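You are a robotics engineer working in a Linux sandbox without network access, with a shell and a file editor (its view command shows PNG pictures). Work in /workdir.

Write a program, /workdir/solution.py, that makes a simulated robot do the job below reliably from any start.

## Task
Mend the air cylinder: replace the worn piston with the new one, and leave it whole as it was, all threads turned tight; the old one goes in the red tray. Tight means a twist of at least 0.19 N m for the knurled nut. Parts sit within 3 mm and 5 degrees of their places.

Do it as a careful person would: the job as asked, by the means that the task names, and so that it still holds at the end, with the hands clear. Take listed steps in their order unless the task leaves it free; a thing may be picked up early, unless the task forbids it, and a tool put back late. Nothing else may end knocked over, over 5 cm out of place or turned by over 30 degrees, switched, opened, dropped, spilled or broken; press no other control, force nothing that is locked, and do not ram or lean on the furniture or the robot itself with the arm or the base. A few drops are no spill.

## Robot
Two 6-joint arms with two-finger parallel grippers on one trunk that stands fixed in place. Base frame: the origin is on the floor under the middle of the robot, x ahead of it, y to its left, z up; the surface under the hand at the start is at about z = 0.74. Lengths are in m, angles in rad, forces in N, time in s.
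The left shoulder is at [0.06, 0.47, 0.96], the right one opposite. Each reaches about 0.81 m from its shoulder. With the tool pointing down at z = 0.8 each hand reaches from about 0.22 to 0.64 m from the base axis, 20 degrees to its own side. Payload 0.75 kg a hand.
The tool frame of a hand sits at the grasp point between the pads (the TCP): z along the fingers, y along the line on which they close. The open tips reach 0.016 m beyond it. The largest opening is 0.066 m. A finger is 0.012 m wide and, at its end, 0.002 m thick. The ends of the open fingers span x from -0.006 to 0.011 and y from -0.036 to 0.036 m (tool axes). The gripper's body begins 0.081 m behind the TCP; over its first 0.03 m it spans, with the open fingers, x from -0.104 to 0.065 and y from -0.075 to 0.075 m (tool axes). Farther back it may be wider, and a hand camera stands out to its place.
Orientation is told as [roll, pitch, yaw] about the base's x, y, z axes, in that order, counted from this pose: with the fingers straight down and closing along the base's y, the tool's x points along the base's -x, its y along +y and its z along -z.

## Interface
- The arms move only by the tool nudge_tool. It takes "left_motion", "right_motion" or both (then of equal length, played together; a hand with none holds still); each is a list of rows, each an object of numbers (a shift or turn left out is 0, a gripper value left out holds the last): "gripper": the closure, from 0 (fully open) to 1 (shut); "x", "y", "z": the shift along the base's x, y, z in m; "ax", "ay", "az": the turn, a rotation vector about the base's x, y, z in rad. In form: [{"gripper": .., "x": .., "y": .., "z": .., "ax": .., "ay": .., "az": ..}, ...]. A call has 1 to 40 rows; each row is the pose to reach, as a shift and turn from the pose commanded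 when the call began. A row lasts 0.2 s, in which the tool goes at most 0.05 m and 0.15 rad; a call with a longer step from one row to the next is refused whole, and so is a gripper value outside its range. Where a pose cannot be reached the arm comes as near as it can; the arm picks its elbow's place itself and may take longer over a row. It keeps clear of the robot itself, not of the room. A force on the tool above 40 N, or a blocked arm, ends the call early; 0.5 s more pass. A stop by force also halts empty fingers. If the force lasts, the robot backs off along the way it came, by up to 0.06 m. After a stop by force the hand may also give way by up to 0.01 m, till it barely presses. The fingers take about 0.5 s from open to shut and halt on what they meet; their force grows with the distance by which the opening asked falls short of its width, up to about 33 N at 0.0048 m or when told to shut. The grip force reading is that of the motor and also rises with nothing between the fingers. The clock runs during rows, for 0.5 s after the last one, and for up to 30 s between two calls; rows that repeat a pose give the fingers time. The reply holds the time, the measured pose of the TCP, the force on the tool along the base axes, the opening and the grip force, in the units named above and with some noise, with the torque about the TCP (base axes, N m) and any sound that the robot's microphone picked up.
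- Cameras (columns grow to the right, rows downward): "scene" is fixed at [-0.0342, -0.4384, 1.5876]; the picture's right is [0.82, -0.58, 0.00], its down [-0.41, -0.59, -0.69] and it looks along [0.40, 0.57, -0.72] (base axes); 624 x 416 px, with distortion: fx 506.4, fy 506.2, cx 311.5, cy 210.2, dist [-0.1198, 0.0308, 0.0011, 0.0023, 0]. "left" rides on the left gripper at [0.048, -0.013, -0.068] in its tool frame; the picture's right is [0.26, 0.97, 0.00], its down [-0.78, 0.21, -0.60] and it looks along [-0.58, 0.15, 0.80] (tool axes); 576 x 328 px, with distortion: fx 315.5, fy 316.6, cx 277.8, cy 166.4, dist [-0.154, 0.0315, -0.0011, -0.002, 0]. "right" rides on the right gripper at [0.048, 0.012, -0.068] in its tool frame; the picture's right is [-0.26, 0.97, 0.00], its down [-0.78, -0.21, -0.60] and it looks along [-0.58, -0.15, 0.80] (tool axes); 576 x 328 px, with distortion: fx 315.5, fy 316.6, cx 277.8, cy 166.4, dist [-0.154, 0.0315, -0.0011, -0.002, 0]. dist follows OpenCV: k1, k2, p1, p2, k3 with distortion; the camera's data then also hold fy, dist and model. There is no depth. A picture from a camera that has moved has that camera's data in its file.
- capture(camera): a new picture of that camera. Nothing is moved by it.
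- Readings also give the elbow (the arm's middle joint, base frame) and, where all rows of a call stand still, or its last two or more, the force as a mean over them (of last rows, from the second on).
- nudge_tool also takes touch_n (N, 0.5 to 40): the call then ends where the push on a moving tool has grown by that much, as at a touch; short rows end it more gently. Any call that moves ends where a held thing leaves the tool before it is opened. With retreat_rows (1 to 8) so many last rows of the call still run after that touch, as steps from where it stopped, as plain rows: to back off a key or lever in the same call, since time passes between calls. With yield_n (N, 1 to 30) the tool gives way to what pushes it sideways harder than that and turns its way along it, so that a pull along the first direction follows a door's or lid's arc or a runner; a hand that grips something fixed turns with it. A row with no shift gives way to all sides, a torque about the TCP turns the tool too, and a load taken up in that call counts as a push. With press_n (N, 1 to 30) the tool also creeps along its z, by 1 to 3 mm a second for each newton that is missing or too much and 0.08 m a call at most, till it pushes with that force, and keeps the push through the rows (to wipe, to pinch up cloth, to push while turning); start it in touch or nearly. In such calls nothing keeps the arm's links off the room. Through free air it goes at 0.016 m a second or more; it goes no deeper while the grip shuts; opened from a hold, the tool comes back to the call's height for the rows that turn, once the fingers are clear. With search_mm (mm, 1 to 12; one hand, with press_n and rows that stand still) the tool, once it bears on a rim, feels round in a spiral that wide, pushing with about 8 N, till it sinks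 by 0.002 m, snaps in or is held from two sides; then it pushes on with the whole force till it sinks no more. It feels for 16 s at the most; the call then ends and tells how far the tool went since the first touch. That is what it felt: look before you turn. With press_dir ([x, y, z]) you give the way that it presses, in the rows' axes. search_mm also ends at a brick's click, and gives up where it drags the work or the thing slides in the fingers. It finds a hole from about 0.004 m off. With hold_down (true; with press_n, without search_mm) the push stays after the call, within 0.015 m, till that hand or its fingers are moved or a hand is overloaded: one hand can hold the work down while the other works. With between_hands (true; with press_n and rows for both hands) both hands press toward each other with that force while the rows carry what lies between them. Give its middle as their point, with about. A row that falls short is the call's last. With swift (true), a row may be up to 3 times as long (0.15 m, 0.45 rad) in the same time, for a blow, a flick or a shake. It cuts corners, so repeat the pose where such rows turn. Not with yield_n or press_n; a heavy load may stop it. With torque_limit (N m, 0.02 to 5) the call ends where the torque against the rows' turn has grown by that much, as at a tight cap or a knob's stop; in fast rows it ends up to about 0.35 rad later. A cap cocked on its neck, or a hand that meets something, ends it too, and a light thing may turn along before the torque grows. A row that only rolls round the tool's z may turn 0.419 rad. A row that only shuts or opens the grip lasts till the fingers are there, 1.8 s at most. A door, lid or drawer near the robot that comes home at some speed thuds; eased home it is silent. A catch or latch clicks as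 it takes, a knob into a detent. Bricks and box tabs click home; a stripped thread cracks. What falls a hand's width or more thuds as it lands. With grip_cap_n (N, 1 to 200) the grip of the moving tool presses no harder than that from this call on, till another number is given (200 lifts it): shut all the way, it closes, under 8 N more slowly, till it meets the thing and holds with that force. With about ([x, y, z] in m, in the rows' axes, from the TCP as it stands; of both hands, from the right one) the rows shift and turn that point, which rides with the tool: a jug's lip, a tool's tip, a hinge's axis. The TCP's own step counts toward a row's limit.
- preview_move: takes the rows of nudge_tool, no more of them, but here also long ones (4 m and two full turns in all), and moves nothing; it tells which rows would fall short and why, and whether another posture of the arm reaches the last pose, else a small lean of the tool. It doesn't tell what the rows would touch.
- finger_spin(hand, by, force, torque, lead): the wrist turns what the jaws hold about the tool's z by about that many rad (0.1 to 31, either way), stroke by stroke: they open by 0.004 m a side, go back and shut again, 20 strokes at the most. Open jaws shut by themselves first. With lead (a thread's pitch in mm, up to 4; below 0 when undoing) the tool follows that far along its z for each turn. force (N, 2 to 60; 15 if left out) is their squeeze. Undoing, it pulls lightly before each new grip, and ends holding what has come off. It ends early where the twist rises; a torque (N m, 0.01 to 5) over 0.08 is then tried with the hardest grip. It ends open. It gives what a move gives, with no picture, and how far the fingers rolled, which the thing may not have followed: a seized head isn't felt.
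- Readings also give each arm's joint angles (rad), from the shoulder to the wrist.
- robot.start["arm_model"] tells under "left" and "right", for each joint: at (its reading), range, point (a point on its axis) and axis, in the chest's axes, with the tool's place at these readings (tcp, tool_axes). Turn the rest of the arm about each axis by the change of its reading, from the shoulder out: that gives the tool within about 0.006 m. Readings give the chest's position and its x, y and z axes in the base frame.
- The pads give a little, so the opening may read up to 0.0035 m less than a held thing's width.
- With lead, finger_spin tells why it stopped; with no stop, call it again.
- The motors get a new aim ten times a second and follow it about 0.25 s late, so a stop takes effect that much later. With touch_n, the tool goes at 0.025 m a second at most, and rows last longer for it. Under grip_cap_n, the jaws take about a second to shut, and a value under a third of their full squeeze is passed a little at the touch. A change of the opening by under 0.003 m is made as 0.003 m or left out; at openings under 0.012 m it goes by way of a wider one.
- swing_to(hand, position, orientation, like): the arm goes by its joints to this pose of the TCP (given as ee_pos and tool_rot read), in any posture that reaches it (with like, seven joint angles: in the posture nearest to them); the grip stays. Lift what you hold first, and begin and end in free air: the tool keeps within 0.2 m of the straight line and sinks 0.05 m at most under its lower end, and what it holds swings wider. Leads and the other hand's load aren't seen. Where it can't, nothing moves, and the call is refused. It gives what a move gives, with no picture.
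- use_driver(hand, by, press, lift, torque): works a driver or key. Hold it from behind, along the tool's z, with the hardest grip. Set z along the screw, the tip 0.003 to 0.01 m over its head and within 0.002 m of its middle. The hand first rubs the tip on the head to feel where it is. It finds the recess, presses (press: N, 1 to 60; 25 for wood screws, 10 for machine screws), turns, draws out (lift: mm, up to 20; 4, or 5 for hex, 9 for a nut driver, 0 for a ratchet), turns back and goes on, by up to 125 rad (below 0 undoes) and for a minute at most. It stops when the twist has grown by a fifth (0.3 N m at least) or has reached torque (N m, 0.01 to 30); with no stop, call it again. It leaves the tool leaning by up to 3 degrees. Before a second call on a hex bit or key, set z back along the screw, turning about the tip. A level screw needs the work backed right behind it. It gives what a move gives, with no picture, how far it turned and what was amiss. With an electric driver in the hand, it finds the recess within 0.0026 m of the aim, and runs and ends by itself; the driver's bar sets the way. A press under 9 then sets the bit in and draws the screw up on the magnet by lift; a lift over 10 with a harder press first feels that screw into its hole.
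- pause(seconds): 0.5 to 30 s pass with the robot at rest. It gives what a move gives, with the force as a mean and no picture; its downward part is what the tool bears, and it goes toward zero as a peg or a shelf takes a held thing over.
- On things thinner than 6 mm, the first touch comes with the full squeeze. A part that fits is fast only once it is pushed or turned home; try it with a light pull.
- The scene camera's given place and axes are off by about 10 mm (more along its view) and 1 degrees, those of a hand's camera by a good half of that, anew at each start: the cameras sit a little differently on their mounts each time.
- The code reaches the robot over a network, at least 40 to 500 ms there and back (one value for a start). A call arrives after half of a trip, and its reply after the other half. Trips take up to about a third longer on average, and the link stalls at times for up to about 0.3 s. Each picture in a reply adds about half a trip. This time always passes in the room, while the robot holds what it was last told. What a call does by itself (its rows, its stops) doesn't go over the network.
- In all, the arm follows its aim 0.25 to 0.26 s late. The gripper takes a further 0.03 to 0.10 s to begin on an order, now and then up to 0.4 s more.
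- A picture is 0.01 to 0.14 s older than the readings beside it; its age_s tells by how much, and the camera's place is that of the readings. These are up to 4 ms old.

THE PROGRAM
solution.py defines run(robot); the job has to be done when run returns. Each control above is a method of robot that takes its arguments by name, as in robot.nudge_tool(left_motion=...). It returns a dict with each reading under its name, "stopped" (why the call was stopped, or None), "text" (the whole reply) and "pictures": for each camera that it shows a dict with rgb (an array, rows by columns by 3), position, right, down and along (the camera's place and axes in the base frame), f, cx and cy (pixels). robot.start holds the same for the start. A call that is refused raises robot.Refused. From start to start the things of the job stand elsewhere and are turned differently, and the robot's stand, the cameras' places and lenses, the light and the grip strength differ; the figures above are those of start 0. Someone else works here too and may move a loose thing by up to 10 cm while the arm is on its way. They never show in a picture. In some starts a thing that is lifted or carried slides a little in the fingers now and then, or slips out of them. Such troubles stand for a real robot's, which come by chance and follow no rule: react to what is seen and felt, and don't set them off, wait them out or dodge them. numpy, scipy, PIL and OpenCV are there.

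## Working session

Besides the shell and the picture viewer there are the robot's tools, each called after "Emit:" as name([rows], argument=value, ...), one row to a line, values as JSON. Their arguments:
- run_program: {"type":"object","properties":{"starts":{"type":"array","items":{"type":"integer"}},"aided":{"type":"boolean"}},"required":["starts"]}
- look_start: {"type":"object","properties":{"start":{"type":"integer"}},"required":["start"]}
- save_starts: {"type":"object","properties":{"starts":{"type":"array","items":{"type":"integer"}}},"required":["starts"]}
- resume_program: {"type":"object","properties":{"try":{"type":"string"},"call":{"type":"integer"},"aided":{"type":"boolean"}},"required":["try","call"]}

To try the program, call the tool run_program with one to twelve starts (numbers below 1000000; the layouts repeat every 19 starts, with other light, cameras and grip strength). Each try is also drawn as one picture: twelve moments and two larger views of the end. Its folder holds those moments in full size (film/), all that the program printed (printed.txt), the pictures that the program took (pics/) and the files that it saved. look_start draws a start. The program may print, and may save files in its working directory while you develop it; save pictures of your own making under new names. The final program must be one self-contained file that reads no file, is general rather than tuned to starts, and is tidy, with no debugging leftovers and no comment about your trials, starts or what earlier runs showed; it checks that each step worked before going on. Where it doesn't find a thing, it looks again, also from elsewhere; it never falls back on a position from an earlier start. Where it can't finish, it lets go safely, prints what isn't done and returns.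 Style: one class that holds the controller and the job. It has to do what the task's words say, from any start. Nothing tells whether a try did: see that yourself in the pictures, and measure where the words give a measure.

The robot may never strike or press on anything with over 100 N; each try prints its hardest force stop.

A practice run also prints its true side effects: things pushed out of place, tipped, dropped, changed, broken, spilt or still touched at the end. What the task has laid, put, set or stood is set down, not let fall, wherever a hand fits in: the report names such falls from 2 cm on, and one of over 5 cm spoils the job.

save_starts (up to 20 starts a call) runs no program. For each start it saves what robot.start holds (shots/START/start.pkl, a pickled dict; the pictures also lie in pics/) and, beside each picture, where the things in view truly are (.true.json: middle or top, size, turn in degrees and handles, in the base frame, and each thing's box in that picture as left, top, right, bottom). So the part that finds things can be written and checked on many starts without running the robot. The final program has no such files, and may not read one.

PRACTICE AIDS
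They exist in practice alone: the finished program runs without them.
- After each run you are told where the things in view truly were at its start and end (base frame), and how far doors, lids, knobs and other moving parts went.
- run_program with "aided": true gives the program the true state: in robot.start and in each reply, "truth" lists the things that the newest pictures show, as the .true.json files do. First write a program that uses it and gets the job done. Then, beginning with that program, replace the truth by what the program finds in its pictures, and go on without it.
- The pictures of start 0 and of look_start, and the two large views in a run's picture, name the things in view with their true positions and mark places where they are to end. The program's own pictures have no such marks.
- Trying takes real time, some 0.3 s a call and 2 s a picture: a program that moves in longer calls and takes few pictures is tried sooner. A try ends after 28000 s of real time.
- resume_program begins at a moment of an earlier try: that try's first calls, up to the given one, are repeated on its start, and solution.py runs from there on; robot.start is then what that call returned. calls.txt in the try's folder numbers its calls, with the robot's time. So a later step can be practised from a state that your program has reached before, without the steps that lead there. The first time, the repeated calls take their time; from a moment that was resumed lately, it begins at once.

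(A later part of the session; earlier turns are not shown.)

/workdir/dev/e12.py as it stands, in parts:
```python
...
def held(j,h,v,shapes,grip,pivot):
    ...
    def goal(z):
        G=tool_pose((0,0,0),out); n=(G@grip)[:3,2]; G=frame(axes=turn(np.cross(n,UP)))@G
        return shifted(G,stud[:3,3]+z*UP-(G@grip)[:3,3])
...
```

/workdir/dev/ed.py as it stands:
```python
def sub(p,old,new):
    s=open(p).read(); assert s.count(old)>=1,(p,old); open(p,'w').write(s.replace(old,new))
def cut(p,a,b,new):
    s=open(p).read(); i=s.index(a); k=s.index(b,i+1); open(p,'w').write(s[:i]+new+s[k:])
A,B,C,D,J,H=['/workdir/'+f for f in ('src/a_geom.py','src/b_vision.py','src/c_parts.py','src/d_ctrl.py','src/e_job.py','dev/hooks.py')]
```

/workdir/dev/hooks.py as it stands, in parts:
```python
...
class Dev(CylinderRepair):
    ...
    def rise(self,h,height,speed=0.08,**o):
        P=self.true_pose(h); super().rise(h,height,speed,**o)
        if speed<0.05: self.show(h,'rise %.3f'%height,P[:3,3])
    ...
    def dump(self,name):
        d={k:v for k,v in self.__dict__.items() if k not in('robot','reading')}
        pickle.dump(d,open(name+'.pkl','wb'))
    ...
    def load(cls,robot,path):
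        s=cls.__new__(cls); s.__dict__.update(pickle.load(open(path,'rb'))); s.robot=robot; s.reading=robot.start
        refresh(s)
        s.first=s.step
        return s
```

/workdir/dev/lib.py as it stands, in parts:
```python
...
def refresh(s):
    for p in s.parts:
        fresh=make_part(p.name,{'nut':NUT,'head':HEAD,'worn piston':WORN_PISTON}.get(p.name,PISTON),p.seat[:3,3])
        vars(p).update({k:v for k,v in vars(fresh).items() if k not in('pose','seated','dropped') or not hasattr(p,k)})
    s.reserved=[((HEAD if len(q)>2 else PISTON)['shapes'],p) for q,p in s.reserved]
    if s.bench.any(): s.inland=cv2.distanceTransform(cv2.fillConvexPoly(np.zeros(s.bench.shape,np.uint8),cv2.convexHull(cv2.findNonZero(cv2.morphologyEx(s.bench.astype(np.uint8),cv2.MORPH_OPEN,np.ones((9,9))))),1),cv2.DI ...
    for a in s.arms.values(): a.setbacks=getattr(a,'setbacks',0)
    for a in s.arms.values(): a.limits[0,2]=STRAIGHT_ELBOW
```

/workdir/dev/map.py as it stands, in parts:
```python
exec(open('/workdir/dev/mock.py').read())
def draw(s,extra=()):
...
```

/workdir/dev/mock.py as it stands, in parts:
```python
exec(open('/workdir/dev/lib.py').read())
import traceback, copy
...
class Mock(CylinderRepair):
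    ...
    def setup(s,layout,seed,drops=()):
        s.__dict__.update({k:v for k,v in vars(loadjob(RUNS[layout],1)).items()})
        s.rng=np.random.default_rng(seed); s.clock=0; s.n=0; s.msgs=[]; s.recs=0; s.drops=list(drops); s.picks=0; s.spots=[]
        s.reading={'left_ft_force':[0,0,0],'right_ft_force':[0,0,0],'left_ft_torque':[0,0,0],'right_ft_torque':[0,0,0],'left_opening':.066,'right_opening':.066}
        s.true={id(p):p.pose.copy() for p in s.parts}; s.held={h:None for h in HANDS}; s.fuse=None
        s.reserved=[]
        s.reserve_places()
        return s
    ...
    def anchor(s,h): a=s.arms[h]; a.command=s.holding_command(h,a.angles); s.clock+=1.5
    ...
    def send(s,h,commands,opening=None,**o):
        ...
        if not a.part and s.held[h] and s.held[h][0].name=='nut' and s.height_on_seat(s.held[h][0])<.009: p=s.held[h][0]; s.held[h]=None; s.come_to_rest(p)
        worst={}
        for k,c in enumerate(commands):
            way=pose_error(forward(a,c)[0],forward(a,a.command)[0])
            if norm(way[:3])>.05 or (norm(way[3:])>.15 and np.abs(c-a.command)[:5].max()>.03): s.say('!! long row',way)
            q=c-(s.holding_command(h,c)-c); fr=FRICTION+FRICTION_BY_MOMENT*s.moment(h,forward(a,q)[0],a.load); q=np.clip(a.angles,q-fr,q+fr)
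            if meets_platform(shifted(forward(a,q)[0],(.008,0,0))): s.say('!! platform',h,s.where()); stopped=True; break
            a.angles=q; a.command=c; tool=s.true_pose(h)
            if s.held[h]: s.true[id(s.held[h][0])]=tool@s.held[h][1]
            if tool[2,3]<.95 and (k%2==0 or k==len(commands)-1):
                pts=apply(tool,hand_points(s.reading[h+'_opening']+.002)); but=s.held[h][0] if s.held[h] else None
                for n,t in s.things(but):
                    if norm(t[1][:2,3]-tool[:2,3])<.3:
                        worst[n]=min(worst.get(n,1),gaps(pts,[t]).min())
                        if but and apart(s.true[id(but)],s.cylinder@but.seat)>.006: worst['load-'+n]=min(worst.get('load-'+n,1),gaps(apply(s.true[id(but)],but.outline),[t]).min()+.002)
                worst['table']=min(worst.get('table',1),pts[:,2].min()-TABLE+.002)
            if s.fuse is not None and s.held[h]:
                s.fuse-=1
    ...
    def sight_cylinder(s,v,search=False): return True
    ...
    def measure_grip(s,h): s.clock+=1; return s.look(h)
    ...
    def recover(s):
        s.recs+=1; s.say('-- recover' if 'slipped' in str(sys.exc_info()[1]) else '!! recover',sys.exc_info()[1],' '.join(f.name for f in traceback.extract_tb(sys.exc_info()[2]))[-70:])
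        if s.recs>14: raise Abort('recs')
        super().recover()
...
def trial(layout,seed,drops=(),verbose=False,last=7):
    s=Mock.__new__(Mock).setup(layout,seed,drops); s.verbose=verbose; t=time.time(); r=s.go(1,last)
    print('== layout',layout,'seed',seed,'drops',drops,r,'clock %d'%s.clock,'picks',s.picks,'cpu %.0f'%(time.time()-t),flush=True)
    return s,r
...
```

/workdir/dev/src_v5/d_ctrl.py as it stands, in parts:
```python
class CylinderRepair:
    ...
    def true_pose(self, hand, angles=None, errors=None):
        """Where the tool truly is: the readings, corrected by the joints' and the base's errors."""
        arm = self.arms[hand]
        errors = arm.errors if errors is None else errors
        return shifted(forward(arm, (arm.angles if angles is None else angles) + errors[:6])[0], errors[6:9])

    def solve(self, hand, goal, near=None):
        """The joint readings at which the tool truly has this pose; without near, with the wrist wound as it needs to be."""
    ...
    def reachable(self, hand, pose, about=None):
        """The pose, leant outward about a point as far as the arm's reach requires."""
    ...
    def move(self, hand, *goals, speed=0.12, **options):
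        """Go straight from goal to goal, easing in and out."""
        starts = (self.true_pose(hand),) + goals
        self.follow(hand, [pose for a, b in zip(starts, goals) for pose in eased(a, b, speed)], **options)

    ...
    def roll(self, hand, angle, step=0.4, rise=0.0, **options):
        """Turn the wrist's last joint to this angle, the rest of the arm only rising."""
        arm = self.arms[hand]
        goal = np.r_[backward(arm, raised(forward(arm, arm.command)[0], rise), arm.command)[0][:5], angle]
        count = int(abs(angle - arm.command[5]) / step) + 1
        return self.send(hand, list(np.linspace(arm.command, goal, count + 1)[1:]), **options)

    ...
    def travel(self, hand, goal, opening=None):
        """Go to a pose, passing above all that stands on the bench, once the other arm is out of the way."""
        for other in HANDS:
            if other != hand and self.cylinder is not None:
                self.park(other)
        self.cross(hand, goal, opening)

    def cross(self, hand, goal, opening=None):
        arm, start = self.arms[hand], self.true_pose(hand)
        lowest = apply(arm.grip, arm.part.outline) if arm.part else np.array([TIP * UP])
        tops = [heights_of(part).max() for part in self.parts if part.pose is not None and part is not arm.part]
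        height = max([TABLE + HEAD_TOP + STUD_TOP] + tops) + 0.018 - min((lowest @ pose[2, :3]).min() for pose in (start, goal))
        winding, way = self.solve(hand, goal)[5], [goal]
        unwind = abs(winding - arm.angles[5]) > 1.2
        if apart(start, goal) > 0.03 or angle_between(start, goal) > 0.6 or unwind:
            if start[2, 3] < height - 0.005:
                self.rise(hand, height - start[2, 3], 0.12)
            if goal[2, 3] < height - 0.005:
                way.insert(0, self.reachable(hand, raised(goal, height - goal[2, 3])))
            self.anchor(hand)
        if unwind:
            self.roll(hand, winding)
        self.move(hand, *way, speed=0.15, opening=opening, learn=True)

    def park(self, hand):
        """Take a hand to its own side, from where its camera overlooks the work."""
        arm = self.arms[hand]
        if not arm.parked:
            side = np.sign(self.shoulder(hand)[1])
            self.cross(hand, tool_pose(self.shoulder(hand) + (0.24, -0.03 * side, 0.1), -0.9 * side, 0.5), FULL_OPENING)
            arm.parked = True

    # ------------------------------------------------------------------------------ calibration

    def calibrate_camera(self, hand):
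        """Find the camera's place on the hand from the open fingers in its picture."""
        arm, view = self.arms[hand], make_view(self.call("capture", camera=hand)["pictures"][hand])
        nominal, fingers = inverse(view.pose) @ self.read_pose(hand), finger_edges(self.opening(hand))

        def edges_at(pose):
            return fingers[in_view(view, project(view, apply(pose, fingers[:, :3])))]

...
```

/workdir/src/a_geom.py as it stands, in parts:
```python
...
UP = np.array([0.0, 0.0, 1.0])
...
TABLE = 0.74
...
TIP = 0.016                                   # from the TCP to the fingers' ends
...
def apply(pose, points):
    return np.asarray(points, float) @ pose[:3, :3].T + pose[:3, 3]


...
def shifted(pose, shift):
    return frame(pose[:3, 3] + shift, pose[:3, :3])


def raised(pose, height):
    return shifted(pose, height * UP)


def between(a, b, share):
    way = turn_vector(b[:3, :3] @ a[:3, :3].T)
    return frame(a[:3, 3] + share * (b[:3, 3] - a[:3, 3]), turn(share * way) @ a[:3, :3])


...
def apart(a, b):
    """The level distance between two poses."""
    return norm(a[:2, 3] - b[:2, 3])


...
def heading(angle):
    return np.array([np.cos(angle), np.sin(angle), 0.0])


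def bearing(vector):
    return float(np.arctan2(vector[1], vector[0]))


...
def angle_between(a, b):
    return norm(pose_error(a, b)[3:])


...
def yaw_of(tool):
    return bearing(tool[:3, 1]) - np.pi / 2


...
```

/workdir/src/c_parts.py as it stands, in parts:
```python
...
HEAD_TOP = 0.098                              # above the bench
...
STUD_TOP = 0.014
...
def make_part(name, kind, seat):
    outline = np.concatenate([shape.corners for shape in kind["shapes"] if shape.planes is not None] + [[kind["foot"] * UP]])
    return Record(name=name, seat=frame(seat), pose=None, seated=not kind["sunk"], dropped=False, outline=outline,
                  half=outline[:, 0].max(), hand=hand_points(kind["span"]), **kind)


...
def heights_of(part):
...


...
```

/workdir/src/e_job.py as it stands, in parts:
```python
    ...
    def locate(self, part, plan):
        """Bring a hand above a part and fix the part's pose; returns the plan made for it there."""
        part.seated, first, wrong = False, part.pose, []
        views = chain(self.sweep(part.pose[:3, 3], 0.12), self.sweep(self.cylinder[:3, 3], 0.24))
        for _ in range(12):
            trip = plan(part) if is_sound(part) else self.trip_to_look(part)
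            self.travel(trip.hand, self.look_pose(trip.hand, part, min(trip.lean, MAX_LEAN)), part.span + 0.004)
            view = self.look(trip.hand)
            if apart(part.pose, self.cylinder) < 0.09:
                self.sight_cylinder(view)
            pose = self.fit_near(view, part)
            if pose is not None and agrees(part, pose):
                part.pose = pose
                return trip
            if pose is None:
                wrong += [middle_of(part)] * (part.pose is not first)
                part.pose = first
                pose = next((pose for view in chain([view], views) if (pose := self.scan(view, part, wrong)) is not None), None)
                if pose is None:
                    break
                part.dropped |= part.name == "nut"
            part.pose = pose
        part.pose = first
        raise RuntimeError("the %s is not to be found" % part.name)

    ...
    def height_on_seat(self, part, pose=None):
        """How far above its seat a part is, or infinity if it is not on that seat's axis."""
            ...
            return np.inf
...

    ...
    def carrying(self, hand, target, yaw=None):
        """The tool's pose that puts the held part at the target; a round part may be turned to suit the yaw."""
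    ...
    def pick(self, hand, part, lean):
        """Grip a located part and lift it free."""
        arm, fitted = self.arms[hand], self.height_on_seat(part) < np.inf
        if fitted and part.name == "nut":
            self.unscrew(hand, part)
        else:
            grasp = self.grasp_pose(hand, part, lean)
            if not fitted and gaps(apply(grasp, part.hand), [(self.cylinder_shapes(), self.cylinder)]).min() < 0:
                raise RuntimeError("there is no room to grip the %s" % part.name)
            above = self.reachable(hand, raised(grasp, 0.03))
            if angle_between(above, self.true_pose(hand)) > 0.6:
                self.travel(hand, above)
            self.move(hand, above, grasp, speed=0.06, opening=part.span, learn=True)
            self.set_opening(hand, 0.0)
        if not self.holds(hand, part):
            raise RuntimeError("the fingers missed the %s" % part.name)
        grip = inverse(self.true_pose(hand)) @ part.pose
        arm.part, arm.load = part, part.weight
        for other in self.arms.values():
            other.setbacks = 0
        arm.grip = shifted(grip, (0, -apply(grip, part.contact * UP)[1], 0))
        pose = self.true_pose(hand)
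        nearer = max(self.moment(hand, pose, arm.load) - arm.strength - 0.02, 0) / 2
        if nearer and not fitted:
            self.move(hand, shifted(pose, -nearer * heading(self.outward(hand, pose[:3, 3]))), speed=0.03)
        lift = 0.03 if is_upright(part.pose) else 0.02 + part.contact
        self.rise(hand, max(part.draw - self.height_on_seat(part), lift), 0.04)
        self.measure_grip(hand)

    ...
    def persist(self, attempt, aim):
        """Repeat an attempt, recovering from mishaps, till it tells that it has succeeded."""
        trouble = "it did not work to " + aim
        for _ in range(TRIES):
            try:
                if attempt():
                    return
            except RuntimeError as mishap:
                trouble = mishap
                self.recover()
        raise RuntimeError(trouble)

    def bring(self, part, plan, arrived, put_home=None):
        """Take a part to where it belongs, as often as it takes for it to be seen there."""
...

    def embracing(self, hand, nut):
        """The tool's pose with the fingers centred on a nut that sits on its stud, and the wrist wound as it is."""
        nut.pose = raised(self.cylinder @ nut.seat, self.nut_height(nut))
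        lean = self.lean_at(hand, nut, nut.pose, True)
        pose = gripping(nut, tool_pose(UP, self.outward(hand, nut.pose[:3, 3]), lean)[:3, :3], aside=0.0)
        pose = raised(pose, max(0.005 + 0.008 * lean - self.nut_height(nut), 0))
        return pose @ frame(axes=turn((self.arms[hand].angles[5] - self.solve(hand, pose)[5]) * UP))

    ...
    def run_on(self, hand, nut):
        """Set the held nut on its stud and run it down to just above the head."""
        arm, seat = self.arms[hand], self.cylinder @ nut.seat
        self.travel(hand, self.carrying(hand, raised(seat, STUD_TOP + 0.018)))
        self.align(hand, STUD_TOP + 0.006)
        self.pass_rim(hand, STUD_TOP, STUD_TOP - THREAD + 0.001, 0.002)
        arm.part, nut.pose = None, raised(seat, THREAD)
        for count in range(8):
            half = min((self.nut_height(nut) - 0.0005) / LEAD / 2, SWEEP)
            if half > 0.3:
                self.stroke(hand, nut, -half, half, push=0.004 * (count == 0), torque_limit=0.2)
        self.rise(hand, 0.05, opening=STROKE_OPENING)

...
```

```bash
cd /workdir; cat dev/mont.py; ls runs/031_start15/film runs/031_start15 | head -30 | tr '\n' ' '; for s in 11 15; do echo; echo "--- $s"; grep -A14 -B4 -m2 "left the tool" runs/031_start$s/dev.log | cut -c1-170; done
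```

```text
import sys,glob
from PIL import Image,ImageDraw
def mont(files,out,cols=3,scale=1.0,rot=False):
    ims=[Image.open(f).convert('RGB') for f in files]
    w=int(max(i.width for i in ims)*scale);h=int(max(i.height for i in ims)*scale)
    W=Image.new('RGB',(w*cols,h*((len(ims)+cols-1)//cols)))
    for j,(im,f) in enumerate(zip(ims,files)):
        if rot: im=im.rotate(180)
        im=im.resize((int(im.width*scale),int(im.height*scale)),Image.LANCZOS)
        ImageDraw.Draw(im).text((3,3),f.split('/')[-1],fill=(255,255,0))
        W.paste(im,((j%cols)*w,(j//cols)*h))
    W.save(out)
if __name__=='__main__':
    a=sys.argv
    mont(a[4:],a[1],int(a[2]),abs(float(a[3])),float(a[3])<0)
runs/031_start15: calls.txt caps dev.log film film.png l108.pkl l112.pkl l159.pkl l164.pkl l65.pkl pics printed.txt s0.pkl s1.pkl solution.py  runs/031_start15/film: 00_0s.png 01_116s.png 02_235s.png 03_528s.png 04_793s.png 05_1173s.png 06_1568s.png 07_2144s.png 08_2492s.png 09_2991s.png 10_3314s.png 11_3887s.png 
--- 11
  #190 r rise 0.015 pos -0.2 0.7 13.4 | tilt 0.00 q7 -2.90 | lag -1 -5 -2 -1 5 2 | F 0.2 -0.1 -0.8 Mz 0.01 | open 0.023 32.7
  #191 r rise 0.030 pos -0.3 -0.6 28.8 | tilt 0.00 q7 -2.90 | lag 0 0 -11 1 9 1 | F -0.7 -0.6 -0.7 Mz -0.02 | open 0.023 32.9
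  #192 grip nut 0.70 42 13 contact [-0.3 -0.2  6.2] axis [-0.016 -0.011] at [-38.8  37.6  50.6] err [-1.  -0.4  0.1] tilt 1.1/0 F [-0.7, -0.6, -0.7]
 #194 set_down nut [  43.5 -142.2  -98. ]
!! #195 t=490.7 nudge_tool | heard: thud / stopped in row 5 (right hand): the held thing left the tool; the commanded pose is now the measured one
!! #196 t=491.6 swing_to | heard: thud
!! RECOVER the nut slipped out of the fingers | persist attempt put_aside set_down set_down travel cross rise rise move follow follow send
  #203 sight right True 0.83 200 0.4 0.5 0.0 2.9 -0.8 0.6
 #203 near nut [(0.16, 10), (0.11, 7), (0.11, 7), (0.15, 9), (0.1, 6), (0.0, 0), (0.0, 0), (0.0, 0), (0.0, 0), (0.0, 0), (0.0, 0), (0.0, 0), (0.0, 0), (0.0, 0), (0.0, 0),
 #203 scan right nut [] [ 71.3  84.2 -98. ] err [ 33.3 122.2 -97.5] tilt 0.0/0
 #208 near nut [(0.0, 0), (0.0, 0), (0.0, 0), (0.0, 0), (0.0, 0), (0.0, 0), (0.0, 0), (0.0, 0), (0.0, 0), (0.0, 0), (0.0, 0), (0.0, 0), (0.0, 0)] None NONE err [ 33.3 122
 #208 scan right nut [] None 
 #213 scan right nut [] [ 62.2 242.8 -98. ] err [ 24.2 280.8 -97.5] tilt 0.0/0
 #220 near nut [(0.26, 19), (0.24, 21), (0.23, 18), (0.25, 20), (0.14, 12), (0.0, 0), (0.24, 18), (0.29, 21), (0.27, 23), (0.14, 18), (0.0, 0), (0.0, 0), (0.0, 0)] None N
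 #220 scan left nut [] None 
 #222 scan scene nut [] [ -4.9  94.5 -98. ] err [-42.9 132.5 -97.5] tilt 0.0/0
 #230 near nut [(0.0, 0), (0.0, 0), (0.0, 0), (0.0, 0), (0.0, 0), (0.0, 0), (0.0, 0), (0.0, 0), (0.0, 0), (0.0, 0), (0.0, 0), (0.0, 0), (0.0, 0)] None NONE err [-42.9 132
 #230 scan right nut [] None 
 #230 scan right nut [] [23.5 27.8  0. ] err [-14.5  65.8   0.5] tilt 0.0/0

--- 15
  #184 r stroke -2.9 h=5.8 pos -0.5 -0.1 24.5 | tilt 0.00 q7 -2.89 | lag -1 4 1 0 -2 -10 | F -2.2 -2.3 1.8 Mz -0.05 | open 0.0235 33.4
  #188 r stroke -2.9 h=6.9 pos 0.0 0.7 24.7 | tilt 0.00 q7 -2.89 | lag -1 3 2 1 2 -11 | F 0.9 0.2 -0.1 Mz -0.02 | open 0.0233 32.8
  #192 r stroke -2.9 h=7.5 pos -0.3 0.2 25.8 | tilt 0.00 q7 -2.90 | lag 0 3 1 -2 -1 -4 | F 0.2 -1.0 1.7 Mz 0.02 | open 0.0235 32.7
  #193 r rise 0.015 pos 0.3 0.8 13.8 | tilt 0.00 q7 -2.90 | lag -1 -6 2 0 2 1 | F 1.2 2.4 -0.9 Mz 0.0 | open 0.0235 33.2
!! #194 t=546.0 nudge_tool | heard: thud / stopped in row 9 (right hand): the held thing left the tool; the commanded pose is now the measured one
!! #195 t=547.1 swing_to | heard: thud
!! RECOVER the nut slipped out of the fingers | persist attempt pick pick rise rise move follow follow send
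  #202 sight right True 0.84 193 0.1 -0.0 -0.2 2.8 0.4 -0.5
 #202 near nut [(0.18, 11), (0.15, 9), (0.11, 7), (0.11, 7), (0.13, 8), (0.0, 0), (0.0, 0), (0.0, 0), (0.0, 0), (0.0, 0), (0.0, 0), (0.0, 0), (0.0, 0), (0.0, 0), (0.0, 0)
 #202 scan right nut [] [ 28.5 100.2 -98. ] err [ -9.5 138.2 -97.5] tilt 0.0/0
 #207 near nut [(0.0, 0), (0.0, 0), (0.13, 9), (0.0, 0), (0.0, 0), (0.0, 0), (0.0, 0), (0.0, 0), (0.0, 0), (0.0, 0), (0.0, 0), (0.0, 0), (0.0, 0)] None NONE err [ -9.5 13
 #207 scan right nut [] None 
 #212 scan right nut [] [ 51.  245.5 -98. ] err [ 13.  283.5 -97.5] tilt 0.0/0
 #218 near nut [(0.0, 0), (0.0, 0), (0.0, 0), (0.0, 0), (0.0, 0), (0.0, 0), (0.0, 0), (0.0, 0), (0.0, 0), (0.0, 0), (0.0, 0), (0.0, 0), (0.0, 0)] None NONE err [ 13.  283
 #218 scan left nut [] None 
 #220 scan scene nut [] [179.5 356.  -98. ] err [141.5 394.  -97.5] tilt 0.0/0
 #224 near nut [(0.0, 0), (0.0, 0), (0.0, 0), (0.0, 0), (0.0, 0), (0.0, 0), (0.0, 0), (0.0, 0), (0.0, 0), (0.0, 0), (0.0, 0), (0.0, 0), (0.0, 0)] None NONE err [141.5 394
 #224 scan left nut [] None 
 #224 scan right nut [] [ -4. -27.   0.] err [-42.   11.    0.5] tilt 0.0/0
```

```bash
cd /workdir; ls runs/031_start15/caps | grep scene.png | head -8 | tr '\n' ' '; python3 dev/mont.py /tmp/v.png 2 1.0 runs/031_start15/caps/0220_scene.png runs/031_start15/film/11_3887s.png runs/031_start11/caps/0222_scene.png runs/031_start11/film/11*.png; python3 - <<'E'
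import pickle,glob
for f in sorted(glob.glob('/workdir/runs/031_start15/caps/*.pkl')):
    n=int(f.split('/')[-1][:4])
    if n>194:
        d=pickle.load(open(f,'rb')); t=[(x['centre'],x['tilt']) for x in d['truth'] or [] if x['name']=='knurled nut' and 'centre' in x and min(abs(x['centre'][1]-y) for y in (-.235,-.256,-.148))>.004]
        if t: print(f[-18:],t); break
E
```

```text
0011_scene.png 0059_scene.png 0097_scene.png 0145_scene.png 0219_scene.png 0330_scene.png 0430_scene.png 0540_scene.png aps/0202_right.pkl [([0.172, 0.099, 0.054], 180)]Traceback (most recent call last):
  File "/workdir/dev/mont.py", line 15, in <module>
    mont(a[4:],a[1],int(a[2]),abs(float(a[3])),float(a[3])<0)
    ~~~~^^^^^^^^^^^^^^^^^^^^^^^^^^^^^^^^^^^^^^^^^^^^^^^^^^^^^
  File "/workdir/dev/mont.py", line 4, in mont
    ims=[Image.open(f).convert('RGB') for f in files]
         ~~~~~~~~~~^^^
    fp = builtins.open(filename, "rb")
FileNotFoundError: [Errno 2] No such file or directory: 'runs/031_start15/caps/0220_scene.png'
```

View /tmp/v.png

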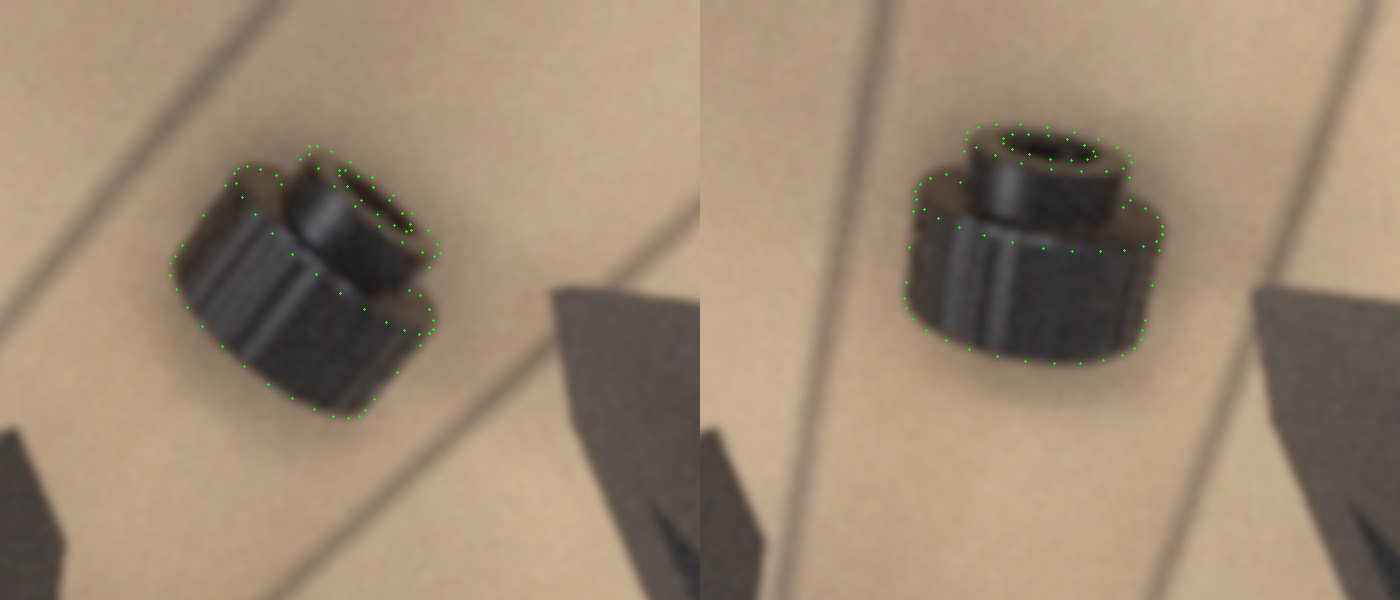

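```bash
cd /workdir; python3 - <<'E'
exec(open('/workdir/dev/ed.py').read())
cut(D,'    def cross(self','    def park(','''    def cross(self, hand, goal, opening=None):
        """Go to a pose; a nut, which would bounce far off the cylinder, is taken round it and not over it."""
        arm, start = self.arms[hand], self.true_pose(hand)
        skirt = arm.part is not None and arm.part.name == "nut"
        lowest = apply(arm.grip, arm.part.outline) if arm.part else np.array([TIP * UP])
        tops = [heights_of(part).max() for part in self.parts
                if part.pose is not None and part is not arm.part and not (skirt and self.height_on_seat(part) < np.inf)]
        height = max([TABLE + HEAD_TOP + STUD_TOP] + tops) + 0.018 - min((lowest @ pose[2, :3]).min() for pose in (start, goal))
        winding, way = self.solve(hand, goal)[5], [goal]
        unwind = abs(winding - arm.angles[5]) > 1.2
        if apart(start, goal) > 0.03 or angle_between(start, goal) > 0.6 or unwind:
            if start[2, 3] < height - 0.005:
                self.rise(hand, height - start[2, 3], 0.12)
            if goal[2, 3] < height - 0.005:
                way.insert(0, self.reachable(hand, raised(goal, height - goal[2, 3])))
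            self.anchor(hand)
        if unwind:
            self.roll(hand, winding)
        if skirt:
            way[:1] = self.detour(hand, self.true_pose(hand), way[0])
        self.move(hand, *way, speed=0.15, opening=opening, learn=True)

    def detour(self, hand, start, goal):
        """The poses that bend a straight way round the cylinder, the goal last."""
        poses = [between(start, goal, share) for share in np.linspace(0, 1, 12)]
        nearest = min(poses, key=lambda pose: apart(pose, self.cylinder))
        distance = apart(nearest, self.cylinder)
        if distance > 0.078 or nearest is poses[0] or nearest is poses[-1]:
            return [goal]
        out = heading(bearing((nearest - self.cylinder)[:3, 3]))
        via = self.reachable(hand, shifted(nearest, (0.095 - distance) * out))
        return self.detour(hand, start, via) + self.detour(hand, via, goal)

''')
sub(J,'''        self.rise(hand, max(part.draw - self.height_on_seat(part), lift), 0.04)
''','''        if fitted and part.name == "nut":
            self.move(hand, *self.side_way(hand, yaw_of(pose)), speed=0.06)
        else:
            self.rise(hand, max(part.draw - self.height_on_seat(part), lift), 0.04)
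''')
sub(J,'''    def embracing(self''','''    def side_way(self, hand, yaw=None):
        """The tool's poses with the held nut just over its stud, and beside the cylinder."""
        over = raised(self.cylinder @ self.arms[hand].part.seat, STUD_TOP + 0.007)
        beside = shifted(over, (0, np.copysign(0.055, over[1, 3] - self.cylinder[1, 3]), 0.012))
        return [self.carrying(hand, pose, yaw) for pose in (over, beside)]

    def embracing(self''')
sub(J,'''        self.travel(hand, self.carrying(hand, raised(seat, STUD_TOP + 0.018)))
''','''        self.travel(hand, self.side_way(hand)[1])
        self.sight_cylinder(self.measure_grip(hand))
        self.move(hand, self.side_way(hand)[0], speed=0.06)
''')
# give up after three vain searches
sub(C,'seated=not kind["sunk"], dropped=False,','seated=not kind["sunk"], dropped=False, searches=0,')
sub(J,'''                part.pose = pose
                return trip
''','''                part.pose, part.searches = pose, 0
                return trip
''')
sub(J,'''        part.pose = first
        raise RuntimeError("the %s is not''','''        part.pose, part.searches = first, part.searches + 1
        raise RuntimeError("the %s is not''')
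sub(J,'''                trouble = mishap
                self.recover()
''','''                trouble = mishap
                self.recover()
            if any(part.searches > 2 for part in self.parts):
                break
''')
for f in (H,'/workdir/dev/lib.py'): sub(f,"'seated','dropped')","'seated','dropped','searches')")
sub('/workdir/dev/mock.py',"            if s.held[h]: s.true[id(s.held[h][0])]=tool@s.held[h][1]\n","            if s.held[h]: s.true[id(s.held[h][0])]=tool@s.held[h][1]; s.track.append((s.held[h][0].name,s.true[id(s.held[h][0])][:3,3]-s.cylinder[:3,3]))\n")
sub('/workdir/dev/mock.py',"s.spots=[]","s.spots=[]; s.track=[]")
E
cat > /tmp/mk.py <<'E'
exec(open('/workdir/dev/mock.py').read())
import pickle
for l in map(int,sys.argv[1:]):
    s,r=trial(l,0); print(*[m for m in s.msgs if m.startswith('!!')][:6],sep='\n')
    pickle.dump((s.track,s.cylinder,s.tray),open('/tmp/track%d.pkl'%l,'wb'))
E
(python3 /tmp/mk.py 11 15 9 0 4 > /tmp/a.txt 2>&1 &  python3 /tmp/mk.py 17 2 18 3 1 > /tmp/b.txt 2>&1; wait); cat /tmp/a.txt /tmp/b.txt | grep -v '^$' | cut -c1-200
```

```text
== layout 11 seed 0 drops () ok clock 1279 picks 13 cpu 36
== layout 15 seed 0 drops () ok clock 1234 picks 12 cpu 35
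== layout 9 seed 0 drops () ok clock 1308 picks 14 cpu 39
== layout 0 seed 0 drops () ok clock 1250 picks 12 cpu 38
== layout 4 seed 0 drops () ok clock 1259 picks 12 cpu 45
== layout 17 seed 0 drops () ok clock 1292 picks 13 cpu 36
== layout 2 seed 0 drops () ok clock 1227 picks 12 cpu 32
== layout 18 seed 0 drops () ok clock 1317 picks 14 cpu 45
== layout 3 seed 0 drops () ok clock 1289 picks 12 cpu 43
== layout 1 seed 0 drops () ok clock 1311 picks 14 cpu 37
```

```bash
cd /workdir; ls; wc -l src/*.py; cat dev/build.sh; cat dev/hooks.py; cat dev/full.py
```

```text
__pycache__
dev
pics
runs
shots
solution.py
src
start0
  237 src/a_geom.py
  421 src/b_vision.py
   98 src/c_parts.py
  373 src/d_ctrl.py
  735 src/e_job.py
 1864 total
#!/bin/bash
cd /workdir; cat src/*.py dev/hooks.py "$@" > solution.py; python3 -m py_compile solution.py

import sys, pickle, time, os, traceback, copy
np.set_printoptions(precision=4,suppress=True,linewidth=220)
_LOG=open('dev.log','w',buffering=1)
def log(*a): print(*a,file=_LOG)
def mm(v): return np.round(np.asarray(v)*1e3,1)
def overlay(view,items,name,sc=2):
    im=cv2.resize((255*(view.image.clip(0,255)/255.)**.75).astype(np.uint8),None,fx=sc,fy=sc,interpolation=cv2.INTER_CUBIC)
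    for (shapes,pose),col in zip(items,((0,255,0),(255,0,255),(0,255,255),(255,255,0))*3):
        e=visible_edges(view,shapes,pose,[i for i in items if i[0] is not shapes])
        for p in project(view,apply(pose,e[:,:3])): cv2.circle(im,tuple(np.round((p+.5)*sc-.5).astype(int).tolist()),1,col,-1)
    cv2.imwrite(name,im[...,::-1])
_fs=fit_standing; _fe=fit_edges; _ft=fit_tray; FITS=[]; EFITS=[]
def fit_standing(*a,**k):
    f=_fs(*a,**k); FITS.append((round(float(f.score),2),f.count)); return f
def fit_edges(*a,**k):
    f=_fe(*a,**k); EFITS.append(f); return f
TN={'nut':'knurled nut','head':'cylinder head'}
def refresh(s):
    for p in s.parts:
        fresh=make_part(p.name,{'nut':NUT,'head':HEAD,'worn piston':WORN_PISTON}.get(p.name,PISTON),p.seat[:3,3])
        vars(p).update({k:v for k,v in vars(fresh).items() if k not in('pose','seated','dropped','searches') or not hasattr(p,k)})
    s.reserved=[((HEAD if len(q)>2 else PISTON)['shapes'],p) for q,p in s.reserved]
    if s.bench.any(): s.inland=cv2.distanceTransform(cv2.fillConvexPoly(np.zeros(s.bench.shape,np.uint8),cv2.convexHull(cv2.findNonZero(cv2.morphologyEx(s.bench.astype(np.uint8),cv2.MORPH_OPEN,np.ones((9,9))))),1),cv2.DIST_L2,5)*CELL
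    for a in s.arms.values(): a.setbacks=getattr(a,'setbacks',0)
    for a in s.arms.values(): a.limits[0,2]=STRAIGHT_ELBOW
class Abort(Exception): pass
class Dev(CylinderRepair):
    n=0; truth=None; shift=None; depth=0
    def call(self,name,**k):
        try: rep=super().call(name,**k)
        except RuntimeError as e: self.n+=1; log('!! REFUSED',name,e); raise
        self.n+=1
        if self.reading['clock']>self.maxclock: log('!! ABORT clock'); raise Abort()
        if rep.get('truth'): self.truth=rep['truth']
        extra=[l for l in rep['text'].split('\n') if not l.startswith(('clock','left_','right_','chest','left joints','right joints','taken','stops so far'))]
        if extra: log('!! #%d t=%s'%(self.n,rep.get('clock')),name,'|',' / '.join(extra)[:230])
        return rep
    def look(self,camera):
        v=super().look(camera); v.n=self.n
        d={k:x for k,x in vars(v).items() if k not in('image','maps')}
        os.makedirs('caps',exist_ok=True); cv2.imwrite('caps/%04d_%s.png'%(self.n,camera),v.image.round().clip(0,255).astype(np.uint8)[...,::-1])
        d['free']=np.packbits(d['free']); d['truth']=self.truth; d['cyl']=self.cylinder
        d['parts']=[(p.pose,p.seated) for p in self.parts]; d['grips']={h:(a.grip if a.part else None) for h,a in self.arms.items()}
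        if camera in HANDS: d['tool']=self.true_pose(camera); d['opening']=self.opening(camera)
        pickle.dump(d,open('caps/%04d_%s.pkl'%(self.n,camera),'wb'))
        return v
    def show(self,h,tag='',ref=None):
        a=self.arms[h]; P=self.true_pose(h); r=self.reading
        ref=np.zeros(3) if ref is None else ref
        log('  #%d'%self.n,h[0],tag,'pos',*mm(P[:3,3]-ref),'| tilt %.2f'%tilt_of(P),'q7 %.2f'%a.angles[5],'| lag',*mm(a.command-self.holding_command(h,a.angles)).round().astype(int),'| F',*r[h+'_ft_force'],'Mz',r[h+'_ft_torque'][2],'| open',r[h+'_opening'],r[h+'_finger_force'])
    def vs(self,part,pose=None):
        pose=part.pose if pose is None else pose
        if not self.truth or self.cylinder is None: return ''
        if self.shift is None:
            t=[t for t in self.truth if t['name']=='cylinder head' and 'centre' in t]
            if not t: return ''
            self.shift=np.r_[np.array(t[0]['centre'][:2])-self.cylinder[:2,3],0]
        c=apply(pose,(0,0,{'nut':.0085,'head':.001}.get(part.name,.0625)))+self.shift
        t=[t for t in self.truth if t['name']==TN.get(part.name,part.name) and 'centre' in t]
        if not t: return 'truth ?'
        t=min(t,key=lambda t:norm(t['centre']-c)); return 'err %s tilt %.1f/%s'%(mm(c-t['centre']),np.degrees(np.arccos(np.clip(pose[2,2],-1,1))),t['tilt'])
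    def rel(self,pose): return None if pose is None else mm(pose[:3,3]-self.cylinder[:3,3])
    def calibrate_camera(self,h):
        EFITS.clear(); r=super().calibrate_camera(h); log('cam',h,round(max(f.score for f in EFITS),2)); return r
    def sight_cylinder(self,view,search=False):
        EFITS.clear(); e=inverse(view.pose)@self.cylinder; r=super().sight_cylinder(view,search)
        f=max(EFITS+[no_fit(e)],key=merit); log('  #%d'%self.n,'sight',view.camera,r,'%.2f'%f.score,f.count,*mm(offset_of(inverse(e)@f.pose))); return r
    def fit_near(self,view,part):
        FITS.clear(); p=super().fit_near(view,part); log(' #%d'%self.n,'near',part.name,FITS,self.rel(p),self.vs(part,p) if p is not None else 'NONE '+self.vs(part)); return p
    def scan(self,view,part,wrong=(),stances=3):
        FITS.clear(); p=super().scan(view,part,wrong,stances); log(' #%d'%self.n,'scan',view.camera,part.name,FITS,self.rel(p),self.vs(part,p) if p is not None else ''); return p
    def find_tray(self,views):
        super().find_tray(views); log(' #%d'%self.n,'tray',self.rel(self.tray),round(np.degrees(bearing(self.tray[:3,0]))),[(np.round(np.array(t['centre'])-self.cylinder[:3,3]-self.shift,3),t['yaw']) for t in self.truth or [] if t['name']=='red tray' and 'centre' in t and self.shift is not None][:1])
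    def locate(self,part,plan):
        t=super().locate(part,plan); log(' #%d'%self.n,'located',part.name,t.hand,'lean %.2f'%t.lean,'home' if t.home else self.rel(t.place)); self.dump('l%d'%self.n); return t
    def measure_grip(self,h):
        EFITS.clear(); a=self.arms[h]; g=a.grip; v=super().measure_grip(h); f=max(EFITS,key=merit)
        log('  #%d'%self.n,'grip',a.part.name,'%.2f'%f.score,f.count,len(EFITS),'contact',mm(apply(a.grip,a.part.contact*UP)),'axis',a.grip[:2,2].round(3),'at',self.rel(a.part.pose),self.vs(a.part),'F',self.reading[h+'_ft_force']); return v
    def stroke(self,h,nut,s,e,**o):
        try: super().stroke(h,nut,s,e,**o)
        finally: self.show(h,'stroke %.1f h=%.1f'%(e,self.nut_height(nut)*1e3),apply(self.cylinder,nut.seat[:3,3]))
    def rise(self,h,height,speed=0.08,**o):
        P=self.true_pose(h); super().rise(h,height,speed,**o)
        if speed<0.05: self.show(h,'rise %.3f'%height,P[:3,3])
    def twist(self,h):
        t=super().twist(h)
        if self.__dict__.get('tn')!=self.n: self.tn=self.n; self.tw.append('%.2f:%.2f/%.2f'%(self.arms[h].angles[5],t,self.reading[h+'_ft_torque'][2]))
        return t
    def tighten(self,nut,tw):
        self.tw=[]
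        try: r=super().tighten(nut,tw); log(' tightened',[n is nut for n in self.nuts].index(True),tw,round(nut.gave,2)); return r
        finally: log('   ',*self.tw)
    inrim=False
    def follow(self,h,poses,**o):
        super().follow(h,poses,**o)
        if self.inrim: p=self.arms[h].part; self.show(h,'rim %d part %s'%(len(poses),mm(p.pose[:3,3]-(self.cylinder@p.seat)[:3,3])),poses[-1][:3,3])
    def pass_rim(self,h,rim,depth,w):
        self.inrim=True; log('  pass_rim',rim,depth)
        try: super().pass_rim(h,rim,depth,w)
        finally: self.inrim=False
    def set_down(self,h,target,yaw=None):
        log(' #%d set_down'%self.n,self.arms[h].part.name,self.rel(target)); super().set_down(h,target,yaw)
    def release(self,h):
        p=self.arms[h].part; self.show(h,'release z=%s'%(str(mm(heights_of(p).min()-TABLE))+' tip %.2f'%np.arccos(np.clip(p.pose[2,2],-1,1)))); super().release(h)
    recs=0; maxrecs=12; maxclock=4000
    def recover(self):
        self.recs+=1
        if self.recs>self.maxrecs: log('!! ABORT',sys.exc_info()[1]); raise Abort()
        e=sys.exc_info(); log('!! RECOVER',e[1],'|',' '.join(f.name for f in traceback.extract_tb(e[2]))); super().recover()
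    def steps(self):
        def wrap_(k,name,f):
            def g():
                log('== #%d t=%s %s cpu %.0f'%(self.n,self.reading['clock'],name,time.process_time())); self.step=k; self.dump('s%d'%k); f()
            return name,g
        return [wrap_(k,n,f) for k,(n,f) in enumerate(super().steps())][self.first:self.last]
    first=0; last=99
    def dump(self,name):
        d={k:v for k,v in self.__dict__.items() if k not in('robot','reading')}
        pickle.dump(d,open(name+'.pkl','wb'))
    @classmethod
    def load(cls,robot,path):
        s=cls.__new__(cls); s.__dict__.update(pickle.load(open(path,'rb'))); s.robot=robot; s.reading=robot.start
        refresh(s)
        s.first=s.step
        return s
def run(robot):
    j=Dev(robot); j.truth=robot.start.get('truth')
    with suppress(Abort): j.run()
    log('END',j.n,j.reading['clock'])
```

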